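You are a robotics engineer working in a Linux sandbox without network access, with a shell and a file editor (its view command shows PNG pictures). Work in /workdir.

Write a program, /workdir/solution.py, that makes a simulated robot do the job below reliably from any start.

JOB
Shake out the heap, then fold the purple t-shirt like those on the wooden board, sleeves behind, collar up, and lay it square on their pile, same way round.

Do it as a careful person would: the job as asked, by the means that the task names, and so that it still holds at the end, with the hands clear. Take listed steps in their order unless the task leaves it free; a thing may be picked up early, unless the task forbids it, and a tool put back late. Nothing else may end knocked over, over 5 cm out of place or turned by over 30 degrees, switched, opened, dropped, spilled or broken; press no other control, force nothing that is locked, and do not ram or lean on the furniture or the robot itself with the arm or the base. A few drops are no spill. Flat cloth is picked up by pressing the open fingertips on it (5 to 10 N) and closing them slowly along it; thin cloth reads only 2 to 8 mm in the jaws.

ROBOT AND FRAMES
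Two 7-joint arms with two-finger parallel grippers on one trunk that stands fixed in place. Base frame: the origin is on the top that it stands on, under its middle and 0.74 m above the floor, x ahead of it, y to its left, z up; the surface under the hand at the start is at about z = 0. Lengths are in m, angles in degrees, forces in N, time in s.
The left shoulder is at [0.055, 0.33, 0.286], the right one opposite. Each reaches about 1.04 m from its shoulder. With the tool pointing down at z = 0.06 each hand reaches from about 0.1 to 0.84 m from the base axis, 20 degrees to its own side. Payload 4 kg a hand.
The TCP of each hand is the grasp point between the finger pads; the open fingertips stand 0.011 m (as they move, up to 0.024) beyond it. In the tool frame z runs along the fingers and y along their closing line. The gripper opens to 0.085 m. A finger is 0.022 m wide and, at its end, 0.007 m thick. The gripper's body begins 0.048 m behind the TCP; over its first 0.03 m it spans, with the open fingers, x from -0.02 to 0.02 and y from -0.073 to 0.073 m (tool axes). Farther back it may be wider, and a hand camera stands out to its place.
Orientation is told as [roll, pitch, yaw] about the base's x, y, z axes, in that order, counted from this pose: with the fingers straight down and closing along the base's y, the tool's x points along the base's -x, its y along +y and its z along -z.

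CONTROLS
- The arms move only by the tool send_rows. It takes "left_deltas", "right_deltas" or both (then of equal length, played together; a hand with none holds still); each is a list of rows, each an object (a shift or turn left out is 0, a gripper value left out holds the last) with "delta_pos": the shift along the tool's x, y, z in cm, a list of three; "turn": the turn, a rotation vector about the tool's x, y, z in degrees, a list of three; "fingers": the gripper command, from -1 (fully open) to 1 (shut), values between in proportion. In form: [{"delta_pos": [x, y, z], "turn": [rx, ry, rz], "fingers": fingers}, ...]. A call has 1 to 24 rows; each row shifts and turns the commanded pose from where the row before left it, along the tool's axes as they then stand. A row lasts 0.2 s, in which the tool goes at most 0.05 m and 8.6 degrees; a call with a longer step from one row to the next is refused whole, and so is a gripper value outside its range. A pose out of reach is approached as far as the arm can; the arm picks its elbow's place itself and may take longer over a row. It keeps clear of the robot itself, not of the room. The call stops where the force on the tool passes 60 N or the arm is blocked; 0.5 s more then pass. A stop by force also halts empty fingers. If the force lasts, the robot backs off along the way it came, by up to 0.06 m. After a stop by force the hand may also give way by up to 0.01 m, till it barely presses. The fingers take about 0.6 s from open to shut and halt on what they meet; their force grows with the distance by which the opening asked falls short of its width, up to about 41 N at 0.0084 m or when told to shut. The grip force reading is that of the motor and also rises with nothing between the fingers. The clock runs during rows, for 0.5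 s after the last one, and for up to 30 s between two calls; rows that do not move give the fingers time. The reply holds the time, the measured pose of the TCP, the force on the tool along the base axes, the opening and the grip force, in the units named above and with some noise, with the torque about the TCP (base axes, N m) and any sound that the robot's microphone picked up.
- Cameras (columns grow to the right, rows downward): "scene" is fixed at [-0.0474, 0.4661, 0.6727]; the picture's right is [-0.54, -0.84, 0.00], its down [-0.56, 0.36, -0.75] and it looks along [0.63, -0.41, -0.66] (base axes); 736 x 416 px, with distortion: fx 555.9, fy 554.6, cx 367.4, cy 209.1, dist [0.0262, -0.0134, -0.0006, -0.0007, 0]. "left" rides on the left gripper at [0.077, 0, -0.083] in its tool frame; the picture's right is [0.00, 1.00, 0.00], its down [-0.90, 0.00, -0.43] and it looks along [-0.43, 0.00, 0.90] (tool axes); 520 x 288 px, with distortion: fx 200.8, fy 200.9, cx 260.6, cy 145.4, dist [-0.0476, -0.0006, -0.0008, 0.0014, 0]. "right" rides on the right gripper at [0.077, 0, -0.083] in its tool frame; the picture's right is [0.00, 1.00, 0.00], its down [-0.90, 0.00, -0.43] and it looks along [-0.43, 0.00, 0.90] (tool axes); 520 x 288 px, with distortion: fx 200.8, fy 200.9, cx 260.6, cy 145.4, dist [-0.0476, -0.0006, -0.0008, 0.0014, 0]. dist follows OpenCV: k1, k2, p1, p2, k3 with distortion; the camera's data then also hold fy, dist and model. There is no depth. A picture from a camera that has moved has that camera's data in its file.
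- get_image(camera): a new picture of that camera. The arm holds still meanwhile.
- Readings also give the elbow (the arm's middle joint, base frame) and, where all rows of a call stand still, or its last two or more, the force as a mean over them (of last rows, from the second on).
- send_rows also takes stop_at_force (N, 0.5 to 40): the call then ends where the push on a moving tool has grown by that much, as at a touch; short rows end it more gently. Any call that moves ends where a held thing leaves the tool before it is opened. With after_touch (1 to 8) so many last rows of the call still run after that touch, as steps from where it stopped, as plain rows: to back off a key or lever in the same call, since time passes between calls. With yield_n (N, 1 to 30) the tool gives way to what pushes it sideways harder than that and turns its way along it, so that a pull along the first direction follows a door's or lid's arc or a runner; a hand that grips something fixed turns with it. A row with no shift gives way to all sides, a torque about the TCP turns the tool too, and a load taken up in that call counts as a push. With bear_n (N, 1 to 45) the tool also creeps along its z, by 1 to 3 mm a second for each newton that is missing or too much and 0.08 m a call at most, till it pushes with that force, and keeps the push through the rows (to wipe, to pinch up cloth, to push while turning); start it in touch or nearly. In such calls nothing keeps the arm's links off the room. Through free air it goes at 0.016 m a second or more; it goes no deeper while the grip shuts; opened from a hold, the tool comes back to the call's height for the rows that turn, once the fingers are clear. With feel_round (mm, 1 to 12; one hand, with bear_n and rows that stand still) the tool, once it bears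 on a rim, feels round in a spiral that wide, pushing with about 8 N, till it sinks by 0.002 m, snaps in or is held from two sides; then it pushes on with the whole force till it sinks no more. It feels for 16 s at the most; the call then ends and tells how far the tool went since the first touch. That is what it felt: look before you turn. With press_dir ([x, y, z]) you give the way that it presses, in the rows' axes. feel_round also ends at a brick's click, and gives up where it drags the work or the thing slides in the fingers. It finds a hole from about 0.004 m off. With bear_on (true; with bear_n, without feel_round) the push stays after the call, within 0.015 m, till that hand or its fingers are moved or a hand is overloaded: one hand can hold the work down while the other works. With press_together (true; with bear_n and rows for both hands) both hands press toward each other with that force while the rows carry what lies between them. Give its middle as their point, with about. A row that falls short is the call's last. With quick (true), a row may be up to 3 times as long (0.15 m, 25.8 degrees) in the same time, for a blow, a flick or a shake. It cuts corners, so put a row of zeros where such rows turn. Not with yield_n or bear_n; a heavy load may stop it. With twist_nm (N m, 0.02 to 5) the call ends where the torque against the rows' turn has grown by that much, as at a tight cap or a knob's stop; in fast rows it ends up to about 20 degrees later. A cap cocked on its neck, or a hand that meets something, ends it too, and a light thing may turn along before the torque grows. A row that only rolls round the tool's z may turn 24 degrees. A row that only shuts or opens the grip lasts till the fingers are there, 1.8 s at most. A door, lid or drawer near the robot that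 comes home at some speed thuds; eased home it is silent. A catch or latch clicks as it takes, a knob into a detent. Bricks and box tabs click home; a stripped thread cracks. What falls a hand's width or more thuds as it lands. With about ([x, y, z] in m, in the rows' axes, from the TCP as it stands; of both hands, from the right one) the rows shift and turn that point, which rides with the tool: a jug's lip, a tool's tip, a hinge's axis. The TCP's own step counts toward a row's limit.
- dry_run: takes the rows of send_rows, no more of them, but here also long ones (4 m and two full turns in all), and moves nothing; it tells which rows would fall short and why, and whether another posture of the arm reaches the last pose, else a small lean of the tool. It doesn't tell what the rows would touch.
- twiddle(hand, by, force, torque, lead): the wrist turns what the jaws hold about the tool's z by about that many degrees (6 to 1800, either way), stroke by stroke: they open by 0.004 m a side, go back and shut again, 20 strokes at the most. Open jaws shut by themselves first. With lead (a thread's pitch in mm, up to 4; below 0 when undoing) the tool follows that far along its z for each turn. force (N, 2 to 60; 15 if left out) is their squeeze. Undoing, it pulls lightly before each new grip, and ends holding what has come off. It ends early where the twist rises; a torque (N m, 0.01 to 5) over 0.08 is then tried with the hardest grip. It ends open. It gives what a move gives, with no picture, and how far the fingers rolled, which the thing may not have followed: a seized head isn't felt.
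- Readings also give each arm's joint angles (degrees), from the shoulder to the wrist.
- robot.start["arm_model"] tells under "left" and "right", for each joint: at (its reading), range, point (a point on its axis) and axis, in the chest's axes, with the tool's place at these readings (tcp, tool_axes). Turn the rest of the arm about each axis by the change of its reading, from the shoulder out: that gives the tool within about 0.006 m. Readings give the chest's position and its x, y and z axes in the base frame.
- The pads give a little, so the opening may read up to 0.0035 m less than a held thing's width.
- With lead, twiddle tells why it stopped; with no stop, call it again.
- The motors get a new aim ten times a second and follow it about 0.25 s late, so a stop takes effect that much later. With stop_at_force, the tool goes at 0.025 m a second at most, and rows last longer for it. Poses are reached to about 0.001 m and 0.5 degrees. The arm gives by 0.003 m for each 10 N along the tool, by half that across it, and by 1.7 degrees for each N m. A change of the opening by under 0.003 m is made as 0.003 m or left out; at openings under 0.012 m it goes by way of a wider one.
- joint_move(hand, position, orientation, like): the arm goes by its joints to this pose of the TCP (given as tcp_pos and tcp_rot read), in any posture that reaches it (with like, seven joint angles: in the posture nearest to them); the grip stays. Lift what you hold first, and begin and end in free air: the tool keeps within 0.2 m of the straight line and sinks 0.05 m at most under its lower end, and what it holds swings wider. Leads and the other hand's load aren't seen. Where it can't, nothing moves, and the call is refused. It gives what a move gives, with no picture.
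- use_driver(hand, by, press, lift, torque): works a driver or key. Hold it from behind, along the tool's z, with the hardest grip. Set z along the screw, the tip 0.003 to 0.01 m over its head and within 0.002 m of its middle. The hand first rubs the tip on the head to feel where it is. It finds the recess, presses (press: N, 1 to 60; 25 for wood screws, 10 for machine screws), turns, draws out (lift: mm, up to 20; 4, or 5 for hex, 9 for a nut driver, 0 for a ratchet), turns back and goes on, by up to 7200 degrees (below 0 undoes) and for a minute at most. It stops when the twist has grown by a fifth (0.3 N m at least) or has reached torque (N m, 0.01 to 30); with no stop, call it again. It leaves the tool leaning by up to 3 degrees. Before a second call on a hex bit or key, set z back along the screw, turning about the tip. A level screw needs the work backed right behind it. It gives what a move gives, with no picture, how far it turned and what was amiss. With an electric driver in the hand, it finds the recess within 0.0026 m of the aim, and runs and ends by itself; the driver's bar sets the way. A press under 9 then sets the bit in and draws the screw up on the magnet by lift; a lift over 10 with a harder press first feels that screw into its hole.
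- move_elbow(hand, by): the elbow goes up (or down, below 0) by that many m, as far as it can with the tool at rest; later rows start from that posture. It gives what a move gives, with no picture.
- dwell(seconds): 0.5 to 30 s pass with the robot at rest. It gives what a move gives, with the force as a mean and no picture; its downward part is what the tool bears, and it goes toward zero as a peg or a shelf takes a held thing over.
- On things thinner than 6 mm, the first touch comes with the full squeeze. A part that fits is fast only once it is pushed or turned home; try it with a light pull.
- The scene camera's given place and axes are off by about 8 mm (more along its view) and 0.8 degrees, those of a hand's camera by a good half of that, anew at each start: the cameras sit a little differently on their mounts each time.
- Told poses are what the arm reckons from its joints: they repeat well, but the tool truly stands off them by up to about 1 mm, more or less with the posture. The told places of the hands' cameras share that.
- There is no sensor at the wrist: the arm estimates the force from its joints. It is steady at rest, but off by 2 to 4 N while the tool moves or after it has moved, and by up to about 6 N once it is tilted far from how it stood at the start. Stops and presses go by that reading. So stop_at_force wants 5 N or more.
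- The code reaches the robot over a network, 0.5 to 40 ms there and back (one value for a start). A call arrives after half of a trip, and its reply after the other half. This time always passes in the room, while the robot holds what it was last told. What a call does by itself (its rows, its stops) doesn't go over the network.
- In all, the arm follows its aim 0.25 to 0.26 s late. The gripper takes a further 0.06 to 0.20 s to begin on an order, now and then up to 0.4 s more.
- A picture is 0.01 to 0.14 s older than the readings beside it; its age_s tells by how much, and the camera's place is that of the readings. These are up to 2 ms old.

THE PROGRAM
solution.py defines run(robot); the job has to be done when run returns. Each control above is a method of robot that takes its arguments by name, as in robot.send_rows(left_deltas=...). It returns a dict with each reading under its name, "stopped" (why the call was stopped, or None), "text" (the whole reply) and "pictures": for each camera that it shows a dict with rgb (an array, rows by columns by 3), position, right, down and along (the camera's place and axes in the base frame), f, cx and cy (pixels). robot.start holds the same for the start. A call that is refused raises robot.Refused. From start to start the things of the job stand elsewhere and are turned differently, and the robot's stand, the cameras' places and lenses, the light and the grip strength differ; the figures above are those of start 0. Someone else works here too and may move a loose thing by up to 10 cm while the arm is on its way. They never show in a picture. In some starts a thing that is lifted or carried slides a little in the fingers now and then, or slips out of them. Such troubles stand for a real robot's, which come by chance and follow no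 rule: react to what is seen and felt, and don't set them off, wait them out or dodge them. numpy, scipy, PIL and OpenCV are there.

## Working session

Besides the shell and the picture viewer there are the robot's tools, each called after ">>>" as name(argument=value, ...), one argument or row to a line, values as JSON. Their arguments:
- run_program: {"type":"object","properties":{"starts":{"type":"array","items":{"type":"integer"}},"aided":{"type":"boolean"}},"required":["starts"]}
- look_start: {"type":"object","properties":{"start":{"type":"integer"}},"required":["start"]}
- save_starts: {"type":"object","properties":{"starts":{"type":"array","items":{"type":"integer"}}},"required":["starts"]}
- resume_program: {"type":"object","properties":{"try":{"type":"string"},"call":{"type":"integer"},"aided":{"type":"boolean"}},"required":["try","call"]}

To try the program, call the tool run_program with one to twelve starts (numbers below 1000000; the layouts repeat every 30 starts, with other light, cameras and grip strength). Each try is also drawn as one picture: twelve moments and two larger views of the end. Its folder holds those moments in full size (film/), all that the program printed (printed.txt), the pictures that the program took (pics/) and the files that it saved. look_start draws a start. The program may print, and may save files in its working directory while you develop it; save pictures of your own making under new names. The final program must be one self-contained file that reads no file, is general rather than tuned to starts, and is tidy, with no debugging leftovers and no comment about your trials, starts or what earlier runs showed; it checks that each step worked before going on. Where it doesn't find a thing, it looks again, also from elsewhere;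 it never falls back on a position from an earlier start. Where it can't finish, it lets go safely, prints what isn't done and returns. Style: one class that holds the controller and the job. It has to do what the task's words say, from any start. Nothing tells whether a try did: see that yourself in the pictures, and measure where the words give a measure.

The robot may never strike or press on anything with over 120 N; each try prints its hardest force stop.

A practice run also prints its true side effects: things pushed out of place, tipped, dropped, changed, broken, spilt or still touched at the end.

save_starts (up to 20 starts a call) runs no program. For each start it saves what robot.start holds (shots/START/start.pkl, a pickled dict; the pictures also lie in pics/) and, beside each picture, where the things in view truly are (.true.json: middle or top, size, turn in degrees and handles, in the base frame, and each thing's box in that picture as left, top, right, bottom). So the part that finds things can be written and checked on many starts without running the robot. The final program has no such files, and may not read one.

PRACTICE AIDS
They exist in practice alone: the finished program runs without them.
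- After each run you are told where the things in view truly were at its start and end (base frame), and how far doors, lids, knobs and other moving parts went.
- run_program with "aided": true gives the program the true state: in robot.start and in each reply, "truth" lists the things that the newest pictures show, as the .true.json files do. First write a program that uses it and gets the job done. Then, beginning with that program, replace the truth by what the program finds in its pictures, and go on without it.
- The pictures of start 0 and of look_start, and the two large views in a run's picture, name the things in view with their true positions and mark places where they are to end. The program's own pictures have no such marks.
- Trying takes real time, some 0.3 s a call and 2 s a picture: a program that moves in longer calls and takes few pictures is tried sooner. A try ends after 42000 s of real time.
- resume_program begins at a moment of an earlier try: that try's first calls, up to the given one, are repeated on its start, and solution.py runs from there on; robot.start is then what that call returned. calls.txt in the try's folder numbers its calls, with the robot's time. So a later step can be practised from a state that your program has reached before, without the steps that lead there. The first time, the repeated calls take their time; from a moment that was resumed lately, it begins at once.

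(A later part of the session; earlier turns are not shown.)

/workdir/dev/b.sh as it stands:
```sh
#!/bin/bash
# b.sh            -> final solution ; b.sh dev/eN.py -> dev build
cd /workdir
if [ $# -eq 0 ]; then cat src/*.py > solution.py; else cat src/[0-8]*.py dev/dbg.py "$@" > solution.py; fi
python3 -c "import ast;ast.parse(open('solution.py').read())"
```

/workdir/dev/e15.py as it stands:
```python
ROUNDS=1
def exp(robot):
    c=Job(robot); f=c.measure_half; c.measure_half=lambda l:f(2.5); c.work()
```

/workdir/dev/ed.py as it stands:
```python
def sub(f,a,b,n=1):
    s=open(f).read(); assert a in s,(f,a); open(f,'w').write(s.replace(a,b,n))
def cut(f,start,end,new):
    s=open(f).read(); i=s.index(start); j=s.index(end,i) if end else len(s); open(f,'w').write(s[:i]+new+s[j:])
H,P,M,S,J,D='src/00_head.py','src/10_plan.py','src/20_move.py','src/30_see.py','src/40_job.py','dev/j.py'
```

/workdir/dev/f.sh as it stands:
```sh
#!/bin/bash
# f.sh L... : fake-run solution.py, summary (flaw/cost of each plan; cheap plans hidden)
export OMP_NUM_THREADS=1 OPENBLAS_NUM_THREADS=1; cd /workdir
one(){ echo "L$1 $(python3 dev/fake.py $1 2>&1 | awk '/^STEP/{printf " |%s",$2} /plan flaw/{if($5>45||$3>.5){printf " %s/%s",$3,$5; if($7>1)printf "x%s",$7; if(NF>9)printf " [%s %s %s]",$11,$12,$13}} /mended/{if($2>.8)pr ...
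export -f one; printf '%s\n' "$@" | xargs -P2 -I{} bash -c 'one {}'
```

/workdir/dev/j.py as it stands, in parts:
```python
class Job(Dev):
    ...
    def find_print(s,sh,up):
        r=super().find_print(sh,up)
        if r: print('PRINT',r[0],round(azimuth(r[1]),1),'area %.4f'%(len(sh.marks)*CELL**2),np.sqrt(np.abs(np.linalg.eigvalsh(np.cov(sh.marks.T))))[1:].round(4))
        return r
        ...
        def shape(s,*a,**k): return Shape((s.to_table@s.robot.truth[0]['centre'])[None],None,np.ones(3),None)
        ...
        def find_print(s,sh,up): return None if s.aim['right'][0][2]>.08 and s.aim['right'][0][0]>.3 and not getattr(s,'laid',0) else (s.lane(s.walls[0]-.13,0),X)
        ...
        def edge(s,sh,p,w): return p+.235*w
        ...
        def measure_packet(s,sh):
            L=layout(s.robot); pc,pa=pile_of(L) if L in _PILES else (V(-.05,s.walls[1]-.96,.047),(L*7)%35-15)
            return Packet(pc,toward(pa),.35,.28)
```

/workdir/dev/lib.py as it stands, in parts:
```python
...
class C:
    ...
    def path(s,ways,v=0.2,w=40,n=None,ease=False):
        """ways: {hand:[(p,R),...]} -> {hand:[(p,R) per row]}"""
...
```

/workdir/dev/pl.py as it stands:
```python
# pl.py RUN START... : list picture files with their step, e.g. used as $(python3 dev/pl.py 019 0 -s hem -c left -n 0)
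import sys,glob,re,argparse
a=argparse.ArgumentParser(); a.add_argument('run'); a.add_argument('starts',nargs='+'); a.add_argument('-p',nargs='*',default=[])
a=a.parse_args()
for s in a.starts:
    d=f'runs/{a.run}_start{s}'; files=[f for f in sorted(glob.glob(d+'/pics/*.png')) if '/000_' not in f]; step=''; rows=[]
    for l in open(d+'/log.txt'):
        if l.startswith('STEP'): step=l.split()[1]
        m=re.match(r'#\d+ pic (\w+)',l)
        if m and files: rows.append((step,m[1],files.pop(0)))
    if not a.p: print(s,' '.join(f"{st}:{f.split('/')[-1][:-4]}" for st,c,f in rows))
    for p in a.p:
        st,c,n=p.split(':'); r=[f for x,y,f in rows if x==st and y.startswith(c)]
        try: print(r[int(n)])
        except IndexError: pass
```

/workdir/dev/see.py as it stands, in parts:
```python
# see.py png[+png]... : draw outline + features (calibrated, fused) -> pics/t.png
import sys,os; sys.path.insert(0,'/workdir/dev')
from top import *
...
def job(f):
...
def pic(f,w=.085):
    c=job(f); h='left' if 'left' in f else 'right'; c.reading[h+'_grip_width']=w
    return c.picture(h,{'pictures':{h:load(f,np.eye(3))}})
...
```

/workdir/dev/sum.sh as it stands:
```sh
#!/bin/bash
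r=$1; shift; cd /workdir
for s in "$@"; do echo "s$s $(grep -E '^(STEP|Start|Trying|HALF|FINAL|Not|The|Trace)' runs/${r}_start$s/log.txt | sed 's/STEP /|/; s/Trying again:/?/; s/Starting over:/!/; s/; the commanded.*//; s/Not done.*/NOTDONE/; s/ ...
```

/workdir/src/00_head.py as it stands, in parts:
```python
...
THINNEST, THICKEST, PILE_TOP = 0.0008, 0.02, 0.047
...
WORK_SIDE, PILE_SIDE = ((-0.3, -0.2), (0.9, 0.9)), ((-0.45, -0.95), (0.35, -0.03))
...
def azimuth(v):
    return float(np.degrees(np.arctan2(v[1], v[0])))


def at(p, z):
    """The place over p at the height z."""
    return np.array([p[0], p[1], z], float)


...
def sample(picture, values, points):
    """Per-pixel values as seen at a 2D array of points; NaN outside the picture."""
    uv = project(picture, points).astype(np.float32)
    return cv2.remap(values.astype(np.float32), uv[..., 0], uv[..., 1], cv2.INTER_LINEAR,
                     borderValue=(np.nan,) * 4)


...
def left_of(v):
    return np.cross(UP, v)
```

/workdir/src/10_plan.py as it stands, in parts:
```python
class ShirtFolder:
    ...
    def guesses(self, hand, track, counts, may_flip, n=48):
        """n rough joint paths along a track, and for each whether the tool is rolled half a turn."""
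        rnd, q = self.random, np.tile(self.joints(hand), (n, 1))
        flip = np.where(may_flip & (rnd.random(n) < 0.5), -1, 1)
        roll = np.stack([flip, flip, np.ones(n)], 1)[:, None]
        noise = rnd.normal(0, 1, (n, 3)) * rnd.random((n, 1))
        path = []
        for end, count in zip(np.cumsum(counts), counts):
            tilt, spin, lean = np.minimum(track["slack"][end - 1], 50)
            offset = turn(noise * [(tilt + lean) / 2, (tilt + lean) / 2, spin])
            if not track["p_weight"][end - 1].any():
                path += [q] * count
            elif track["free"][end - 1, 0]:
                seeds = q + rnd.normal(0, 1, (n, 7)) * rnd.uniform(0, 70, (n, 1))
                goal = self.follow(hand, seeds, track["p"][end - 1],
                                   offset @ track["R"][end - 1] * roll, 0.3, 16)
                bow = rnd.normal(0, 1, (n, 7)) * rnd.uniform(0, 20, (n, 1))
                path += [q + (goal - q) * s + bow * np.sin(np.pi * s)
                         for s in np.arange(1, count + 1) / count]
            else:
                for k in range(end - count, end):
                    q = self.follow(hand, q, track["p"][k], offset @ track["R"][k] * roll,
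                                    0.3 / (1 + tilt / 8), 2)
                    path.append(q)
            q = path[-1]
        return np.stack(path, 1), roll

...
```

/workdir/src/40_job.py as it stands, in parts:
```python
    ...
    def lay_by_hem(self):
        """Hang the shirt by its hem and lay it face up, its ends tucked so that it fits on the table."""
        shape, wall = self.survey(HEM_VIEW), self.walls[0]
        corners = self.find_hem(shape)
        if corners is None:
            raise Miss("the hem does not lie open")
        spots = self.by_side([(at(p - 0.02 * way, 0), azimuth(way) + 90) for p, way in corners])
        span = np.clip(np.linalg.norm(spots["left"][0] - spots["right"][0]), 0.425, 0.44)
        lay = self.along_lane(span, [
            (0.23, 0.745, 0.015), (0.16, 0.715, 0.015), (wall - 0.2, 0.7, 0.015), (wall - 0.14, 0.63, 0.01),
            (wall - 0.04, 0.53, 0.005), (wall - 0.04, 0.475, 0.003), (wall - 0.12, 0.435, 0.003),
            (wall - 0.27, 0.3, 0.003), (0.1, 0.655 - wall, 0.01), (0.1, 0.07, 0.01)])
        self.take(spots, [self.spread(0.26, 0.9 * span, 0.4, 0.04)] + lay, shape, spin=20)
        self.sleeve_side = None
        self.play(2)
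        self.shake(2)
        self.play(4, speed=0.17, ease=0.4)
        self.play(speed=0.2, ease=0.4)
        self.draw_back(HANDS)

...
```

```bash
cd /workdir && export OMP_NUM_THREADS=1 OPENBLAS_NUM_THREADS=1; V=1 python3 dev/fake.py 4 | awk '/STEP turn/{f=1} f' | grep -v "^#" | cut -c1-130 | head -42
```

```text
STEP turn
  plan flaw 0.12 cost 11 tries 1 in 0.3s 
      [ 66  16   8  95   0  52  -6  -6 -62 -26 106 -15  80  48]
TAKE {'left': ([0.302, 0.354, 0.0], 90), 'right': ([0.302, -0.06, 0.0], 90)}
  plan flaw 0.46 cost 178 tries 1 in 0.7s 
      [  39   36   -2   94   10   50   87  -94  -50 -104  129  -30   69   60]
      [  38   42   -2   96   10   42   87  -99  -59 -114  129  -38   64   63]
      [ 37  24  -3  94  10  53  90 -66 -37 -76 126 -14  77  52]
      [ 34   7  -5  78   6  71  97 -24 -51 -36 104   1  94  55]
      [ 35  11  -5  72   6  69  97 -21 -44 -29 103   4  90  59]
      [ 35  20  -5  77   6  38  95 -25 -31 -32 115  22  67  64]
      [ 35  23  -4  82   6  32  94 -26 -28 -36 124  23  60  62]
      [ 37  26  -3  76   7  47  93 -29 -24 -35 121  13  67  55]
      [ 38  31  -2  73   8  53  93 -33 -14 -40 122  12  67  47]
      [ 37  30   0 115  10  39  90  29  42 -46 129  17  50 -36]
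      [ 37  34   1 121  11  35  89  30  53 -48 129  21  39 -30]
  ctrl off right [ 3.  2. -1. -0.  2.  0. -4.]
  mended 0.28
STEP carry
  plan flaw 0.14 cost 16 tries 1 in 0.4s 
      [ 58   3  -5  84   3  76  -9   7  32 -28 109  11  75 -60]
  plan flaw 0.18 cost 30 tries 2 in 0.4s 
      [  52   -2    3   86    4   77   -9   57    9 -129   89    6   75    2]
PILE [-0.05  -0.528  0.047] 13.0 0.35 0.28
  plan flaw 0.67 cost 73 tries 2 in 0.4s 
      [  51   -2    3   87    3   77   -9   95   79 -159  129  -45  103   71]
TAKE {'left': ([0.114, 0.289, 0.0], 0), 'right': ([0.334, 0.289, 0.0], 0)}
  plan flaw 0.95 cost 1536 tries 8 in 10.6s knot 11/84 arms14:6.1 arms15:4.3 arms16:3.2 Llim3:1.6
      [ 43  16   1 132   1  30   5  14  47 -49  92  44  64  47]
      [ 39  27  -2 135   0  17   9  16  52 -45  95  49  56  44]
      [ 18  -5 -16 121 -23  58  20  -6  29 -67  93  27  75  59]
      [  13  -14   -5   88  -44   98    5  -35   24 -121   74   46   91   82]
      [   0  -46   11  106  -67   99  -30   15   50 -117   42   33   87  118]
      [   1  -54   16   75  -87   95  -69   20   24 -117   38   38   72   97]
      [   8  -45   16   43  -94   91  -92   34   24 -117   38   37   55   98]
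      [  11  -44   10   37 -103   83  -99   49   25 -115   35   32   52   88]
      [   8  -47    5   35 -109   75 -102   67   25 -107   32   33   51   83]
      [   3  -57    2   36 -107   78 -113   53   15 -119   52   36   59   89]
      [ -13  -75    1   41 -104   74 -122   33  -18 -127   45   40   96   35]
      [ -23  -83  -13   55 -125   67 -108   19   -3 -134   61  -24  100    7]
      [ -22  -82  -19   63 -130   82  -92   18   -2 -133   71  -32  100   -6]
      [ -29  -86  -21   47 -135   70  -93   25  -15 -138   72  -33   95  -16]
```

```bash
cd /workdir && python3 - <<'EOF'
exec(open('dev/ed.py').read())
sub(P,'''                seeds = q + rnd.normal(0, 1, (n, 7)) * rnd.uniform(0, 70, (n, 1))
''','''                seeds = q + rnd.normal(0, 1, (n, 7)) * rnd.uniform(0, 70, (n, 1))
                seeds[::2, [2, 4]] *= 0.25
''')
EOF
dev/b.sh dev/j.py dev/e15.py && time dev/f.sh 0 1 2 3 4 5 8 9 10 13 14 17
```

```text
L0  |tip |diag 0.40/55 |ab 0.24/69 |hem 0.77/325x5 [61/62 Rp2:2.7 RR2:-1.5] |turn 0.19/68 |carry 0.50/588 |look
L1  |tip |diag 0.39/55 |ab 0.16/64 |hem 0.82/397x6 [61/62 Rp2:2.9 Rlim3:1.6] |turn 0.19/70 |carry 0.48/546 |look
L3  |tip |diag 0.41/59 |ab 0.20/63 |hem 0.68/290x2 |turn 0.47/182 |carry 0.50/575 |look
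L2  |tip |diag 0.41/59 |ab 0.19/67 |hem 0.60/280x4 |turn 0.47/223 |carry 0.47/595 |look
L4  |tip |diag 0.37/78 |ab 0.16/65 |hem 0.66/262x2 |turn 0.46/172 |carry 0.67/19x3 0.30/578x2 |look
L5  |tip |diag 0.41/53 |ab 0.17/49 |hem 0.80/430x5 [13/63 RR0:2.8 LR2:2.7] |turn 0.20/64 |carry 0.60/660x2 |look
L8  |tip |diag 0.37/52 |ab 0.24/72 |hem 0.72/313x4 |turn 0.41/134 |carry 0.36/553 |look
L9  |tip |diag 0.36/53 |ab 0.21/79 |hem 0.73/320x4 |turn 0.36/140 |carry 0.43/582x2 |look
L10  |tip |diag 0.43/53 |ab 0.21/49 |hem 0.58/285x4 |turn 0.37/100 |carry 0.52/653 |look
L13  |tip |diag 0.42/61 |ab 0.19/68 |hem 0.70/285x3 |turn 0.69/192x3 |carry 0.37/552 |look
L14  |tip |diag 0.42/56 |ab 0.18/50 |hem 0.55/293x4 |turn 0.35/159 |carry 0.47/628 |look
L17  |tip |diag 0.50/86 |ab 0.20/70 |hem 0.63/343x4 |turn 0.43/147 |carry 0.41/594 |look
real	1m54.792s
user	3m42.318s
sys	0m3.078s
```

```bash
cd /workdir && python3 - <<'EOF'
exec(open('dev/ed.py').read())
sub(J,"(0.1, 0.655 - wall, 0.01), (0.1, 0.07, 0.01)","(0.1, 0.655 - wall, 0.012), (0.11, 0.075, 0.014)")
EOF
dev/b.sh dev/j.py dev/e15.py && dev/f.sh 0 1
```

```text
L1  |tip |diag 0.39/55 |ab 0.16/64 |hem 0.75/390x4 [13/62 RR0:2.6 LR2:-1.9] |turn 0.19/70 |carry 0.53/556 |look
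L0  |tip |diag 0.40/55 |ab 0.24/69 |hem 0.73/340x4 |turn 0.20/68 |carry 0.52/593 |look
```

>>> run_program(
  starts=[0,1,2,3,4,5,6,8,9,10,14,16],
  aided=true,
)

```text
start 0: the program ran to its end; ended at 187 s after 97 calls; force stops 0; side effects: none; picture: runs/022_start0/film.png
truly, at the start (base frame, m): daisy t-shirt middle [0.36, 0.194, 0.044], its own corners (two of the hem, then the upper outer ends) [[0.3, 0.12, 0.004], [0.354, 0.215, 0.002], [0.396, 0.046, 0.012], [0.269, 0.186, 0.001]], the middle of its top edge [0.46, 0.251, 0.004], 12% lying open
truly, at the end (base frame, m): daisy t-shirt middle [-0.353, -0.233, 0.06], its own corners (two of the hem, then the upper outer ends) [[-0.21, -0.241, 0.05], [-0.28, -0.292, 0.054], [-0.377, -0.212, 0.048], [-0.278, -0.287, 0.06]], the middle of its top edge [-0.194, -0.33, 0.066], 30% lying open; folded pink top middle [-0.323, -0.239, 0.037], turned -115.0 degrees; folded cream top middle [-0.315, -0.236, 0.018], turned -117.0 degrees

start 1: the program ran to its end; ended at 189 s after 97 calls; force stops 0; side effects: none; picture: runs/022_start1/film.png
truly, at the start (base frame, m): daisy t-shirt middle [0.413, 0.259, 0.044], its own corners (two of the hem, then the upper outer ends) [[0.363, 0.18, 0.004], [0.405, 0.279, 0.002], [0.467, 0.118, 0.012], [0.324, 0.241, 0.001]], the middle of its top edge [0.506, 0.328, 0.004], 12% lying open
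truly, at the end (base frame, m): daisy t-shirt middle [-0.26, -0.132, 0.06], its own corners (two of the hem, then the upper outer ends) [[-0.153, -0.153, 0.054], [-0.187, -0.212, 0.057], [-0.225, -0.097, 0.048], [-0.224, -0.203, 0.056]], the middle of its top edge [-0.097, -0.242, 0.057], 29% lying open; folded pink top middle [-0.23, -0.138, 0.037], turned -120.0 degrees; folded cream top middle [-0.222, -0.135, 0.018], turned -123.0 degrees

start 2: the program ran to its end; ended at 188 s after 97 calls; force stops 0; side effects: none; picture: runs/022_start2/film.png
truly, at the start (base frame, m): daisy t-shirt middle [0.286, 0.045, 0.044], its own corners (two of the hem, then the upper outer ends) [[0.222, -0.025, 0.004], [0.28, 0.066, 0.002], [0.313, -0.104, 0.012], [0.195, 0.043, 0.001]], the middle of its top edge [0.389, 0.096, 0.004], 12% lying open
truly, at the end (base frame, m): daisy t-shirt middle [-0.415, -0.327, 0.058], its own corners (two of the hem, then the upper outer ends) [[-0.297, -0.403, 0.049], [-0.376, -0.429, 0.049], [-0.406, -0.345, 0.048], [-0.389, -0.406, 0.053]], the middle of its top edge [-0.298, -0.484, 0.049], 31% lying open; folded pink top middle [-0.381, -0.341, 0.037], turned -141.0 degrees; folded cream top middle [-0.372, -0.342, 0.018], turned -144.0 degrees

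start 3: the program ran to its end; ended at 139 s after 75 calls; force stops 0; side effects: daisy tee is still touched; picture: runs/022_start3/film.png
truly, at the start (base frame, m): daisy t-shirt middle [0.251, 0.071, 0.044], its own corners (two of the hem, then the upper outer ends) [[0.213, -0.015, 0.004], [0.239, 0.09, 0.002], [0.325, -0.061, 0.012], [0.165, 0.04, 0.001]], the middle of its top edge [0.332, 0.153, 0.004], 12% lying open
truly, at the end (base frame, m): daisy t-shirt middle [0.286, -0.088, 0.007], its own corners (two of the hem, then the upper outer ends) [[0.538, 0.074, 0.004], [0.272, -0.286, 0.001], [0.144, -0.317, 0.002], [0.529, 0.004, 0.001]], the middle of its top edge [0.375, -0.274, 0.002], 54% lying open

start 4: the program ran to its end; ended at 190 s after 98 calls; force stops 0; side effects: none; picture: runs/022_start4/film.png
truly, at the start (base frame, m): daisy t-shirt middle [0.246, 0.087, 0.044], its own corners (two of the hem, then the upper outer ends) [[0.172, 0.029, 0.004], [0.244, 0.109, 0.002], [0.249, -0.064, 0.012], [0.156, 0.1, 0.001]], the middle of its top edge [0.356, 0.121, 0.004], 12% lying open
truly, at the end (base frame, m): daisy t-shirt middle [-0.441, -0.381, 0.059], its own corners (two of the hem, then the upper outer ends) [[-0.354, -0.428, 0.053], [-0.394, -0.491, 0.049], [-0.4, -0.394, 0.048], [-0.422, -0.436, 0.052]], the middle of its top edge [-0.307, -0.514, 0.049], 31% lying open; folded pink top middle [-0.41, -0.391, 0.037], turned -136.0 degrees; folded cream top middle [-0.402, -0.391, 0.018], turned -139.0 degrees

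start 5: the program ran to its end; ended at 194 s after 97 calls; force stops 0; side effects: none; picture: runs/022_start5/film.png
truly, at the start (base frame, m): daisy t-shirt middle [0.408, 0.201, 0.044], its own corners (two of the hem, then the upper outer ends) [[0.338, 0.138, 0.004], [0.405, 0.223, 0.002], [0.422, 0.05, 0.012], [0.317, 0.207, 0.001]], the middle of its top edge [0.516, 0.242, 0.004], 12% lying open
truly, at the end (base frame, m): daisy t-shirt middle [-0.283, -0.229, 0.062], its own corners (two of the hem, then the upper outer ends) [[-0.136, -0.276, 0.049], [-0.245, -0.296, 0.052], [-0.305, -0.201, 0.048], [-0.224, -0.296, 0.05]], the middle of its top edge [-0.192, -0.387, 0.049], 29% lying open; folded pink top middle [-0.264, -0.25, 0.037], turned -141.0 degrees; folded cream top middle [-0.256, -0.251, 0.018], turned -143.0 degrees

start 6: the program ran to its end; ended at 178 s after 88 calls; force stops 0; side effects: none; picture: runs/022_start6/film.png
truly, at the start (base frame, m): daisy t-shirt middle [0.402, 0.353, 0.044], its own corners (two of the hem, then the upper outer ends) [[0.325, 0.299, 0.004], [0.402, 0.375, 0.002], [0.396, 0.201, 0.012], [0.313, 0.371, 0.001]], the middle of its top edge [0.514, 0.379, 0.004], 12% lying open
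truly, at the end (base frame, m): daisy t-shirt middle [0.371, -0.109, 0.022], its own corners (two of the hem, then the upper outer ends) [[0.416, -0.161, 0.041], [0.388, 0.092, 0.002], [0.382, -0.011, 0.001], [0.323, -0.147, 0.051]], the middle of its top edge [0.433, -0.084, 0.03], 22% lying open

start 8: the program ran to its end; ended at 113 s after 60 calls; force stops 0; side effects: none; picture: runs/022_start8/film.png
truly, at the start (base frame, m): daisy t-shirt middle [0.251, 0.144, 0.044], its own corners (two of the hem, then the upper outer ends) [[0.173, 0.09, 0.004], [0.251, 0.165, 0.002], [0.244, -0.008, 0.012], [0.162, 0.162, 0.001]], the middle of its top edge [0.363, 0.17, 0.004], 12% lying open
truly, at the end (base frame, m): daisy t-shirt middle [0.379, -0.004, 0.018], its own corners (two of the hem, then the upper outer ends) [[0.203, 0.217, 0.007], [0.223, -0.248, 0.001], [0.502, -0.004, 0.017], [0.524, 0.134, 0.008]], the middle of its top edge [0.327, -0.032, 0.028], 39% lying open

start 9: the program ran to its end; ended at 215 s after 108 calls; force stops 0; side effects: none; picture: runs/022_start9/film.png
truly, at the start (base frame, m): daisy t-shirt middle [0.271, 0.124, 0.044], its own corners (two of the hem, then the upper outer ends) [[0.215, 0.048, 0.004], [0.264, 0.145, 0.002], [0.314, -0.021, 0.012], [0.181, 0.112, 0.001]], the middle of its top edge [0.368, 0.186, 0.004], 12% lying open
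truly, at the end (base frame, m): daisy t-shirt middle [-0.429, -0.286, 0.058], its own corners (two of the hem, then the upper outer ends) [[-0.335, -0.352, 0.057], [-0.412, -0.388, 0.053], [-0.381, -0.297, 0.048], [-0.435, -0.343, 0.059]], the middle of its top edge [-0.308, -0.43, 0.051], 30% lying open; folded pink top middle [-0.397, -0.305, 0.037], turned -144.0 degrees; folded cream top middle [-0.389, -0.306, 0.018], turned -147.0 degrees

start 10: the program ran to its end; ended at 190 s after 97 calls; force stops 0; side effects: none; picture: runs/022_start10/film.png
truly, at the start (base frame, m): daisy t-shirt middle [0.418, 0.151, 0.044], its own corners (two of the hem, then the upper outer ends) [[0.361, 0.076, 0.004], [0.411, 0.172, 0.002], [0.459, 0.005, 0.012], [0.328, 0.141, 0.001]], the middle of its top edge [0.516, 0.211, 0.004], 12% lying open
truly, at the end (base frame, m): daisy t-shirt middle [-0.374, -0.308, 0.059], its own corners (two of the hem, then the upper outer ends) [[-0.273, -0.344, 0.057], [-0.316, -0.41, 0.056], [-0.355, -0.305, 0.048], [-0.34, -0.371, 0.053]], the middle of its top edge [-0.229, -0.419, 0.054], 30% lying open; folded pink top middle [-0.334, -0.318, 0.037], turned -122.0 degrees; folded cream top middle [-0.326, -0.315, 0.018], turned -125.0 degrees

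start 14: the program ran to its end; ended at 135 s after 75 calls; force stops 0; side effects: none; picture: runs/022_start14/film.png
truly, at the start (base frame, m): daisy t-shirt middle [0.262, 0.162, 0.044], its own corners (two of the hem, then the upper outer ends) [[0.229, 0.074, 0.004], [0.249, 0.18, 0.002], [0.344, 0.034, 0.012], [0.178, 0.126, 0.001]], the middle of its top edge [0.338, 0.248, 0.004], 12% lying open
truly, at the end (base frame, m): daisy t-shirt middle [0.315, -0.039, 0.007], its own corners (two of the hem, then the upper outer ends) [[0.561, 0.047, 0.009], [0.222, -0.248, 0.012], [0.177, -0.287, 0.007], [0.567, 0.069, 0.002]], the middle of its top edge [0.452, -0.183, 0.002], 52% lying open

start 16: the program ran to its end; ended at 194 s after 97 calls; force stops 0; side effects: none; picture: runs/022_start16/film.png
truly, at the start (base frame, m): daisy t-shirt middle [0.353, 0.136, 0.044], its own corners (two of the hem, then the upper outer ends) [[0.271, 0.089, 0.004], [0.354, 0.158, 0.002], [0.334, -0.014, 0.012], [0.265, 0.162, 0.001]], the middle of its top edge [0.466, 0.154, 0.004], 12% lying open
truly, at the end (base frame, m): daisy t-shirt middle [-0.375, -0.264, 0.06], its own corners (two of the hem, then the upper outer ends) [[-0.295, -0.338, 0.049], [-0.34, -0.363, 0.053], [-0.339, -0.28, 0.048], [-0.369, -0.322, 0.063]], the middle of its top edge [-0.266, -0.423, 0.051], 29% lying open; folded pink top middle [-0.35, -0.28, 0.037], turned -142.0 degrees; folded cream top middle [-0.342, -0.28, 0.018], turned -144.0 degrees
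```

```bash
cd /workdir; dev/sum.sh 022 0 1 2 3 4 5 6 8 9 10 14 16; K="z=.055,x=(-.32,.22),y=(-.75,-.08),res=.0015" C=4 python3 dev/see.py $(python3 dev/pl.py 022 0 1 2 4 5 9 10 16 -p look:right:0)
```

```text
s0 |tip |diag |ab |hem |turn |carry HALF skew -1.266 aside 0.008 L 0.376 W 0.464 print 0.116 bow 0.000 fault 1.08 |look DONE 
s1 |tip |diag |ab |hem |turn |carry HALF skew -0.945 aside -0.002 L 0.377 W 0.485 print 0.126 bow 0.003 fault 1.12 |look DONE 
s2 |tip |diag |ab |hem |turn |carry HALF skew -0.293 aside 0.009 L 0.373 W 0.469 print 0.116 bow 0.002 fault 0.85 |look DONE 
s3 |tip |diag |ab |hem |turn |carry HALF skew -10.300 aside -0.037 L 0.352 W 0.499 print 0.128 bow -0.002 fault 2.58 ! the half fold is not neat |down NOTDONE 
s4 |tip |diag |ab |hem |turn |carry HALF skew -0.358 aside -0.000 L 0.361 W 0.466 print 0.116 bow 0.001 fault 0.12 |look DONE 
s5 |tip |diag |ab |hem |turn |carry HALF skew -0.957 aside 0.001 L 0.377 W 0.481 print 0.120 bow 0.005 fault 1.13 |look DONE 
s6 |tip |diag |ab |hem |turn |carry HALF skew 0.252 aside 0.003 L 0.374 W 0.479 print 0.122 bow 0.003 fault 0.92 ! a move was cut short: out of reach |down NOTDONE 
s8 |tip |diag |ab |hem ? a pinch caught no cloth |hem ! a move was cut short: stopped in row 3 (left hand): the held thing left the tool |down NOTDONE 
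s9 |tip |diag |ab |hem ? a pinch caught no cloth |hem |turn |carry HALF skew -1.124 aside -0.010 L 0.376 W 0.478 print 0.125 bow -0.000 fault 1.10 |look DONE 
s10 |tip |diag |ab |hem |turn |carry HALF skew -0.360 aside -0.000 L 0.381 W 0.472 print 0.122 bow 0.002 fault 1.42 |look DONE 
s14 |tip |diag |ab |hem |turn |carry HALF skew 4.230 aside -0.042 L 0.376 W 0.335 print 0.118 bow 0.004 fault 3.86 ! the half fold is not neat |down NOTDONE 
s16 |tip |diag |ab |hem |turn |carry HALF skew -1.251 aside -0.011 L 0.380 W 0.480 print 0.121 bow 0.002 fault 1.37 |look DONE 
```

View /workdir/pics/t.png

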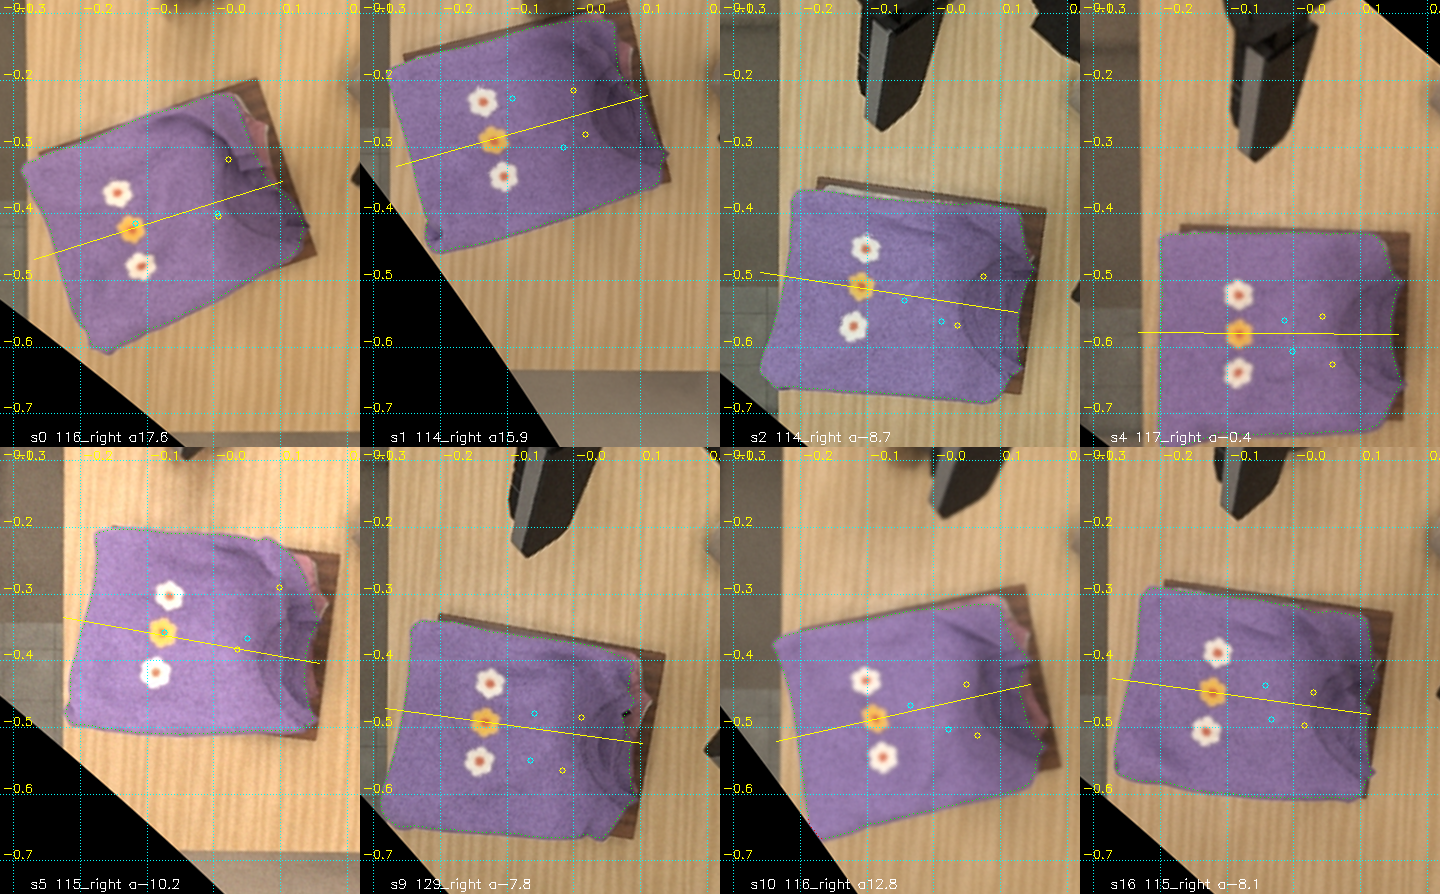

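```bash
cd /workdir && cat dev/top.py && cat > dev/fin.py <<'EOF'
# fin.py RUN S... : final packets in the pile's frame (collar up) with the pile's outline -> pics/t.png
import sys,os,re,subprocess; sys.path.insert(0,'/workdir/dev')
from see import *
run=sys.argv[1]; ims=[]; res=float(os.environ.get('RES',.0013)); n=int(os.environ.get('C',4))
for s in sys.argv[2:]:
    files=[f for f in sorted(glob.glob(f'runs/{run}_start{s}/pics/*.png')) if '/000_' not in f]; step=''; last=None; pf=None; shots=[]
    for l in open(f'runs/{run}_start{s}/log.txt'):
        if l.startswith('STEP'): step=l.split()[1]
        if re.match(r'#\d+ pic',l) and files:
            last=files.pop(0)
            if step=='look' and 'right' in last and pf: shots.append((pf,last)); pf=None
        if l.startswith('PILE'): pf=last
    for pf,f in shots:
        c=job(f); ps=c.shape([pic(pf)],pink,PILE_TOP,PILE_SIDE); pile=c.measure_packet(ps); p=pic(f); sh=c.shape([p],purple,PILE_TOP+.006,PILE_SIDE)
        u,v=pile.up,left_of(pile.up); a,b=np.meshgrid(np.arange(.21,-.21,-res),np.arange(.23,-.24,-res))
        im=np.nan_to_num(sample(p,p['rgb'],at(pile.middle,PILE_TOP+.006)+a[...,None]*v+b[...,None]*u)).astype(np.uint8).copy()
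        px=lambda q:(int((.21-(q-pile.middle)@v)/res),int((.23-(q-pile.middle)@u)/res))
        for q in ps.line[::3]: cv2.circle(im,px(q),0,(255,255,0))
        al,ac=(sh.line-pile.middle)@u,(sh.line-pile.middle)@v
        E=lambda o,w:round(1000*float((c.edge(sh,pile.middle+o,w)-pile.middle)@w))
        ch=c.find_print(sh,u); pr=''
        if ch: pr='print %+.0f %+.0f a%+.1f'%(1000*(ch[0]-pile.middle)@u,1000*(ch[0]-pile.middle)@v,azimuth(ch[1])-azimuth(u))
        print('s%-3s pile %.0fx%.0f'%(s,pile.length*1e3,pile.width*1e3),'L %.0f W %.0f'%(np.ptp(al)*1e3,np.ptp(ac)*1e3),'top',[E(k*v,u) for k in(.115,.075,0,-.075,-.115)],'bot',[E(k*v,-u) for k in(.12,0,-.12)],'lft',[E(k*u,v) for k in(.11,.03,-.06,-.15)],'rgt',[E(k*u,-v) for k in(.11,.03,-.06,-.15)],pr)
        cv2.putText(im,'s'+s,(4,14),0,.5,(255,255,255)); ims.append(im)
ims+=[ims[0]*0]*(-len(ims)%min(n,len(ims)))
Image.fromarray(np.vstack([np.hstack(ims[i:i+n]) for i in range(0,len(ims),n)])).save('/workdir/pics/t.png')
EOF
RES=.0012 python3 dev/fin.py 022 0 1 2 4 5 9 10 16
```

```text
import sys,json,numpy as np,cv2
from PIL import Image
g={}; exec(open('/workdir/src/00_head.py').read(),g); globals().update(g)
T=turn(45*UP)
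def load(png,T=T):
    d=json.load(open(png[:-4]+'.json')); d={k:(np.array(v) if isinstance(v,list) else v) for k,v in d.items()}
    d['rgb']=np.array(Image.open(png).convert('RGB'))
    for k in ('position','right','down','along'): d[k]=T@d[k]
    return d
def top(c,z=.004,x=(-.15,.56),y=(-.2,.6),res=.0015,grid=True):
    xs=np.arange(x[0],x[1],res); ys=np.arange(y[1],y[0],-res); A,B=np.meshgrid(xs,ys)
    uv=project(c,np.stack([A,B,A*0+z],-1)).astype(np.float32)
    im=cv2.remap(c['rgb'],uv[...,0],uv[...,1],cv2.INTER_CUBIC)
    if grid:
        for a in np.arange(-1,1,.1):
            i=int(round((a-x[0])/res)); j=int(round((y[1]-a)/res))
            if 0<=i<im.shape[1]: im[::3,i]=(0,255,255); cv2.putText(im,'%.1f'%a,(i+2,12),0,.4,(255,255,0))
            if 0<=j<im.shape[0]: im[j,::3]=(0,255,255); cv2.putText(im,'%.1f'%a,(2,j-2),0,.4,(255,255,0))
    return im
if __name__=='__main__':
    import os
    kw=eval('dict(%s)'%os.environ.get('K','')); n=int(os.environ.get('C',3))
    ims=[top(load(f),**kw) for f in sys.argv[1:]]
    for im,f in zip(ims,sys.argv[1:]): cv2.putText(im,f.split('/')[-3][4:]+' '+f.split('/')[-1][:-4],(30,im.shape[0]-6),0,.45,(255,255,255))
    ims+=[ims[0]*0]*(-len(ims)%min(n,len(ims)))
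    Image.fromarray(np.vstack([np.hstack(ims[i:i+n]) for i in range(0,len(ims),n)])).save('/workdir/pics/t.png')
s0   pile 349x277 L 369 W 311 top [143, 143, 148, 174, 169] bot [194, 189, 192] lft [137, 142, 139, 139] rgt [137, 151, 160, 169] print -73 -10 a-2.5
s1   pile 353x279 L 378 W 294 top [156, 152, 167, 177, 179] bot [194, 189, 198] lft [128, 135, 133, 134] rgt [146, 154, 158, 159] print -63 -13 a+1.1
s2   pile 352x280 L 391 W 310 top [154, 167, 164, 168, 171] bot [197, 194, 215] lft [138, 132, 129, 131] rgt [158, 160, 164, 168] print -81 -8 a-2.3
s4   pile 351x281 L 365 W 328 top [154, 175, 161, 178, 167] bot [186, 185, 186] lft [140, 140, 137, 136] rgt [157, 163, 165, 188] print -68 -13 a+0.4
s5   pile 351x279 L 370 W 312 top [132, 151, 155, 163, 174] bot [184, 186, 194] lft [139, 149, 144, 141] rgt [136, 149, 160, 160] print -67 -11 a-3.1
s9   pile 354x283 L 376 W 318 top [138, 149, 156, 174, 160] bot [198, 190, 202] lft [131, 135, 132, 135] rgt [152, 163, 171, 182] print -67 -5 a+1.7
s10  pile 352x281 L 373 W 312 top [141, 149, 155, 151, 159] bot [205, 198, 208] lft [126, 135, 138, 141] rgt [162, 163, 165, 171] print -80 -12 a+0.5
s16  pile 354x280 L 386 W 297 top [154, 162, 167, 176, 181] bot [194, 195, 205] lft [131, 132, 134, 134] rgt [151, 160, 162, 158] print -70 -12 a-0.8
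```

View /workdir/pics/t.png

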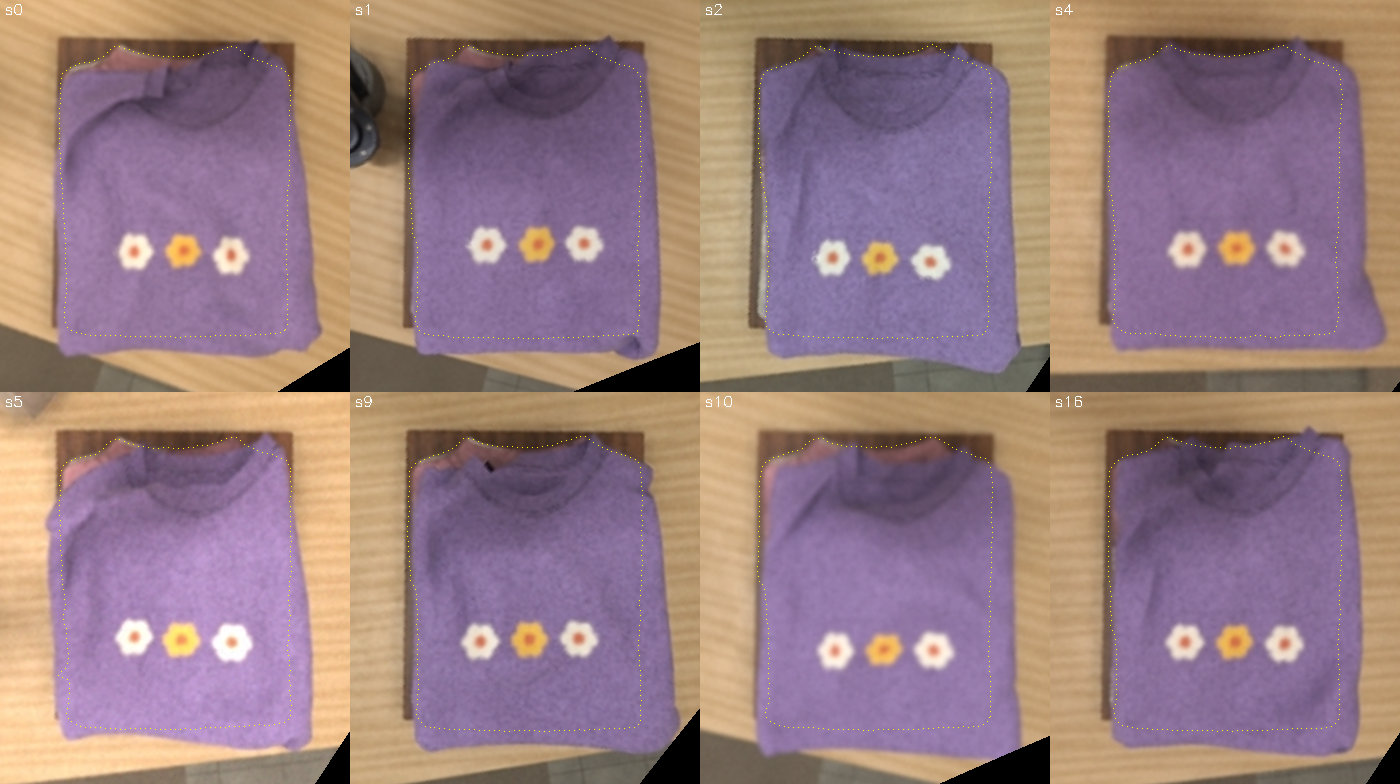

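```bash
cd /workdir && C=6 K="x=(-.05,.56),y=(-.17,.62),res=.0027" python3 dev/see.py $(python3 dev/pl.py 022 3 14 0 2 4 9 10 16 1 -p turn:left:0 carry:left:0); for s in 0 1 2 3 4 5 6 9 10 14 16; do echo s$s $(awk '/STEP hem/{f=1} /STEP carry/{f=0} f&&/PRINT|TAKE|CLOSE/' runs/022_start$s/log.txt | tr -d "'" | tr '\n' ' '); done | cut -c1-520
```

```text
s0 TAKE {left: ([-0.04, 0.322, 0.0], -85), right: ([0.287, 0.04, 0.0], 2)} CLOSE left [-0.007 0.002] CLOSE right [-0.011 -0.009] PRINT [0.405 0.29 0. ] 5.2 area 0.0051 [0.012 0.049] TAKE {left: ([0.282, 0.494, 0.0], 93), right: ([0.301, 0.078, 0.0], 93)} CLOSE left [-0.002 -0.002] CLOSE right [ 0.005 -0.005]
s1 TAKE {left: ([-0.034, 0.329, 0.0], 264), right: ([0.291, 0.044, 0.0], 9)} CLOSE left [0.003 0. ] CLOSE right [-0.002 0.003] PRINT [0.383 0.321 0. ] 3.4 area 0.0050 [0.011 0.05 ] TAKE {left: ([0.262, 0.538, 0.0], 92), right: ([0.275, 0.121, 0.0], 92)} CLOSE left [ 0.002 -0.004] CLOSE right [-0.002 0. ]
s2 TAKE {left: ([0.04, 0.261, 0.0], 265), right: ([0.366, -0.03, 0.0], 1)} CLOSE left [-0.003 0.002] CLOSE right [-0.011 0. ] PRINT [0.45 0.094 0. ] -4.0 area 0.0052 [0.012 0.05 ] TAKE {left: ([0.344, 0.311, 0.0], 88), right: ([0.329, -0.116, 0.0], 88)} CLOSE left [0. 0.003] CLOSE right [0. 0.]
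s3 TAKE {left: ([0.044, 0.251, 0.0], -82), right: ([0.356, -0.017, 0.0], 23)} CLOSE left [-0.002 -0.003] CLOSE right [-0.005 -0.003] PRINT [0.417 0.103 0. ] 6.7 area 0.0061 [0.018 0.071] TAKE {left: ([0.29, 0.318, 0.0], 93), right: ([0.314, -0.096, 0.0], 93)} CLOSE left [-0.014 0.002] CLOSE right [-0.009 -0.009]
s4 TAKE {left: ([0.055, 0.26, 0.0], -82), right: ([0.343, -0.026, 0.0], 9)} CLOSE left [-0.006 -0.003] CLOSE right [-0.009 0. ] PRINT [0.44 0.098 0. ] -4.0 area 0.0048 [0.011 0.052] TAKE {left: ([0.333, 0.319, 0.0], 88), right: ([0.319, -0.091, 0.0], 88)} CLOSE left [0. 0.] CLOSE right [-0.009 0.005]
s5 TAKE {left: ([-0.034, 0.333, 0.0], -90), right: ([0.27, 0.036, 0.0], 12)} CLOSE left [ 0. -0.002] CLOSE right [ 0.008 -0.003] PRINT [0.454 0.293 0. ] -0.4 area 0.0045 [0.01 0.052] TAKE {left: ([0.341, 0.508, 0.0], 90), right: ([0.339, 0.09, 0.0], 90)} CLOSE left [ 0.002 -0.006] CLOSE right [-0.006 -0.008]
s6 TAKE {left: ([-0.044, 0.309, 0.0], 270), right: ([0.288, 0.032, 0.0], 5)} CLOSE left [-0.002 -0.003] CLOSE right [-0.005 -0.006] PRINT [0.391 0.337 0. ] 4.0 area 0.0051 [0.012 0.049] TAKE {left: ([0.27, 0.554, 0.0], 92), right: ([0.284, 0.134, 0.0], 92)} CLOSE left [ 0.002 -0.007] CLOSE right [0. 0.]
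s9 TAKE {left: ([0.014, 0.303, 0.0], 262), right: ([0.328, 0.019, 0.0], 7)} CLOSE left [-0.006 0. ] CLOSE right [-0.006 0.003] TAKE {left: ([0.009, 0.294, 0.0], -87), right: ([0.319, 0.001, 0.0], 3)} CLOSE left [-0.007 0.003] CLOSE right [-0.005 0.006] PRINT [0.413 0.159 0. ] -1.7 area 0.0048 [0.011 0.05 ] TAKE {left: ([0.303, 0.381, 0.0], 89), right: ([0.296, -0.042, 0.0], 89)} CLOSE left [-0.005 0.003] CLOSE right [-0.006 0.011]
s10 TAKE {left: ([-0.0, 0.28, 0.0], -78), right: ([0.324, 0.006, 0.0], 5)} CLOSE left [-0.005 -0.006] CLOSE right [-0.002 -0.007] PRINT [0.473 0.249 0. ] 5.1 area 0.0047 [0.011 0.05 ] TAKE {left: ([0.349, 0.46, 0.0], 93), right: ([0.368, 0.034, 0.0], 93)} CLOSE left [ 0. -0.005] CLOSE right [ 0. -0.003]
s14 TAKE {left: ([0.033, 0.268, 0.0], -88), right: ([0.352, -0.008, 0.0], 4)} CLOSE left [-0.005 -0.003] CLOSE right [-0.005 -0.003] PRINT [0.448 0.175 0. ] 0.5 area 0.0052 [0.011 0.052] TAKE {left: ([0.333, 0.39, 0.0], 90), right: ([0.335, -0.034, 0.0], 90)} CLOSE left [ 0. -0.002] CLOSE right [ 0.003 -0.003]
s16 TAKE {left: ([0.006, 0.285, 0.0], -84), right: ([0.325, 0.016, 0.0], 3)} CLOSE left [-0.003 0.003] CLOSE right [-0.002 0.003] PRINT [0.412 0.169 0. ] 1.6 area 0.0045 [0.011 0.049] TAKE {left: ([0.295, 0.395, 0.0], 91), right: ([0.301, -0.026, 0.0], 91)} CLOSE left [0.003 0. ] CLOSE right [-0.002 -0.002]
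```

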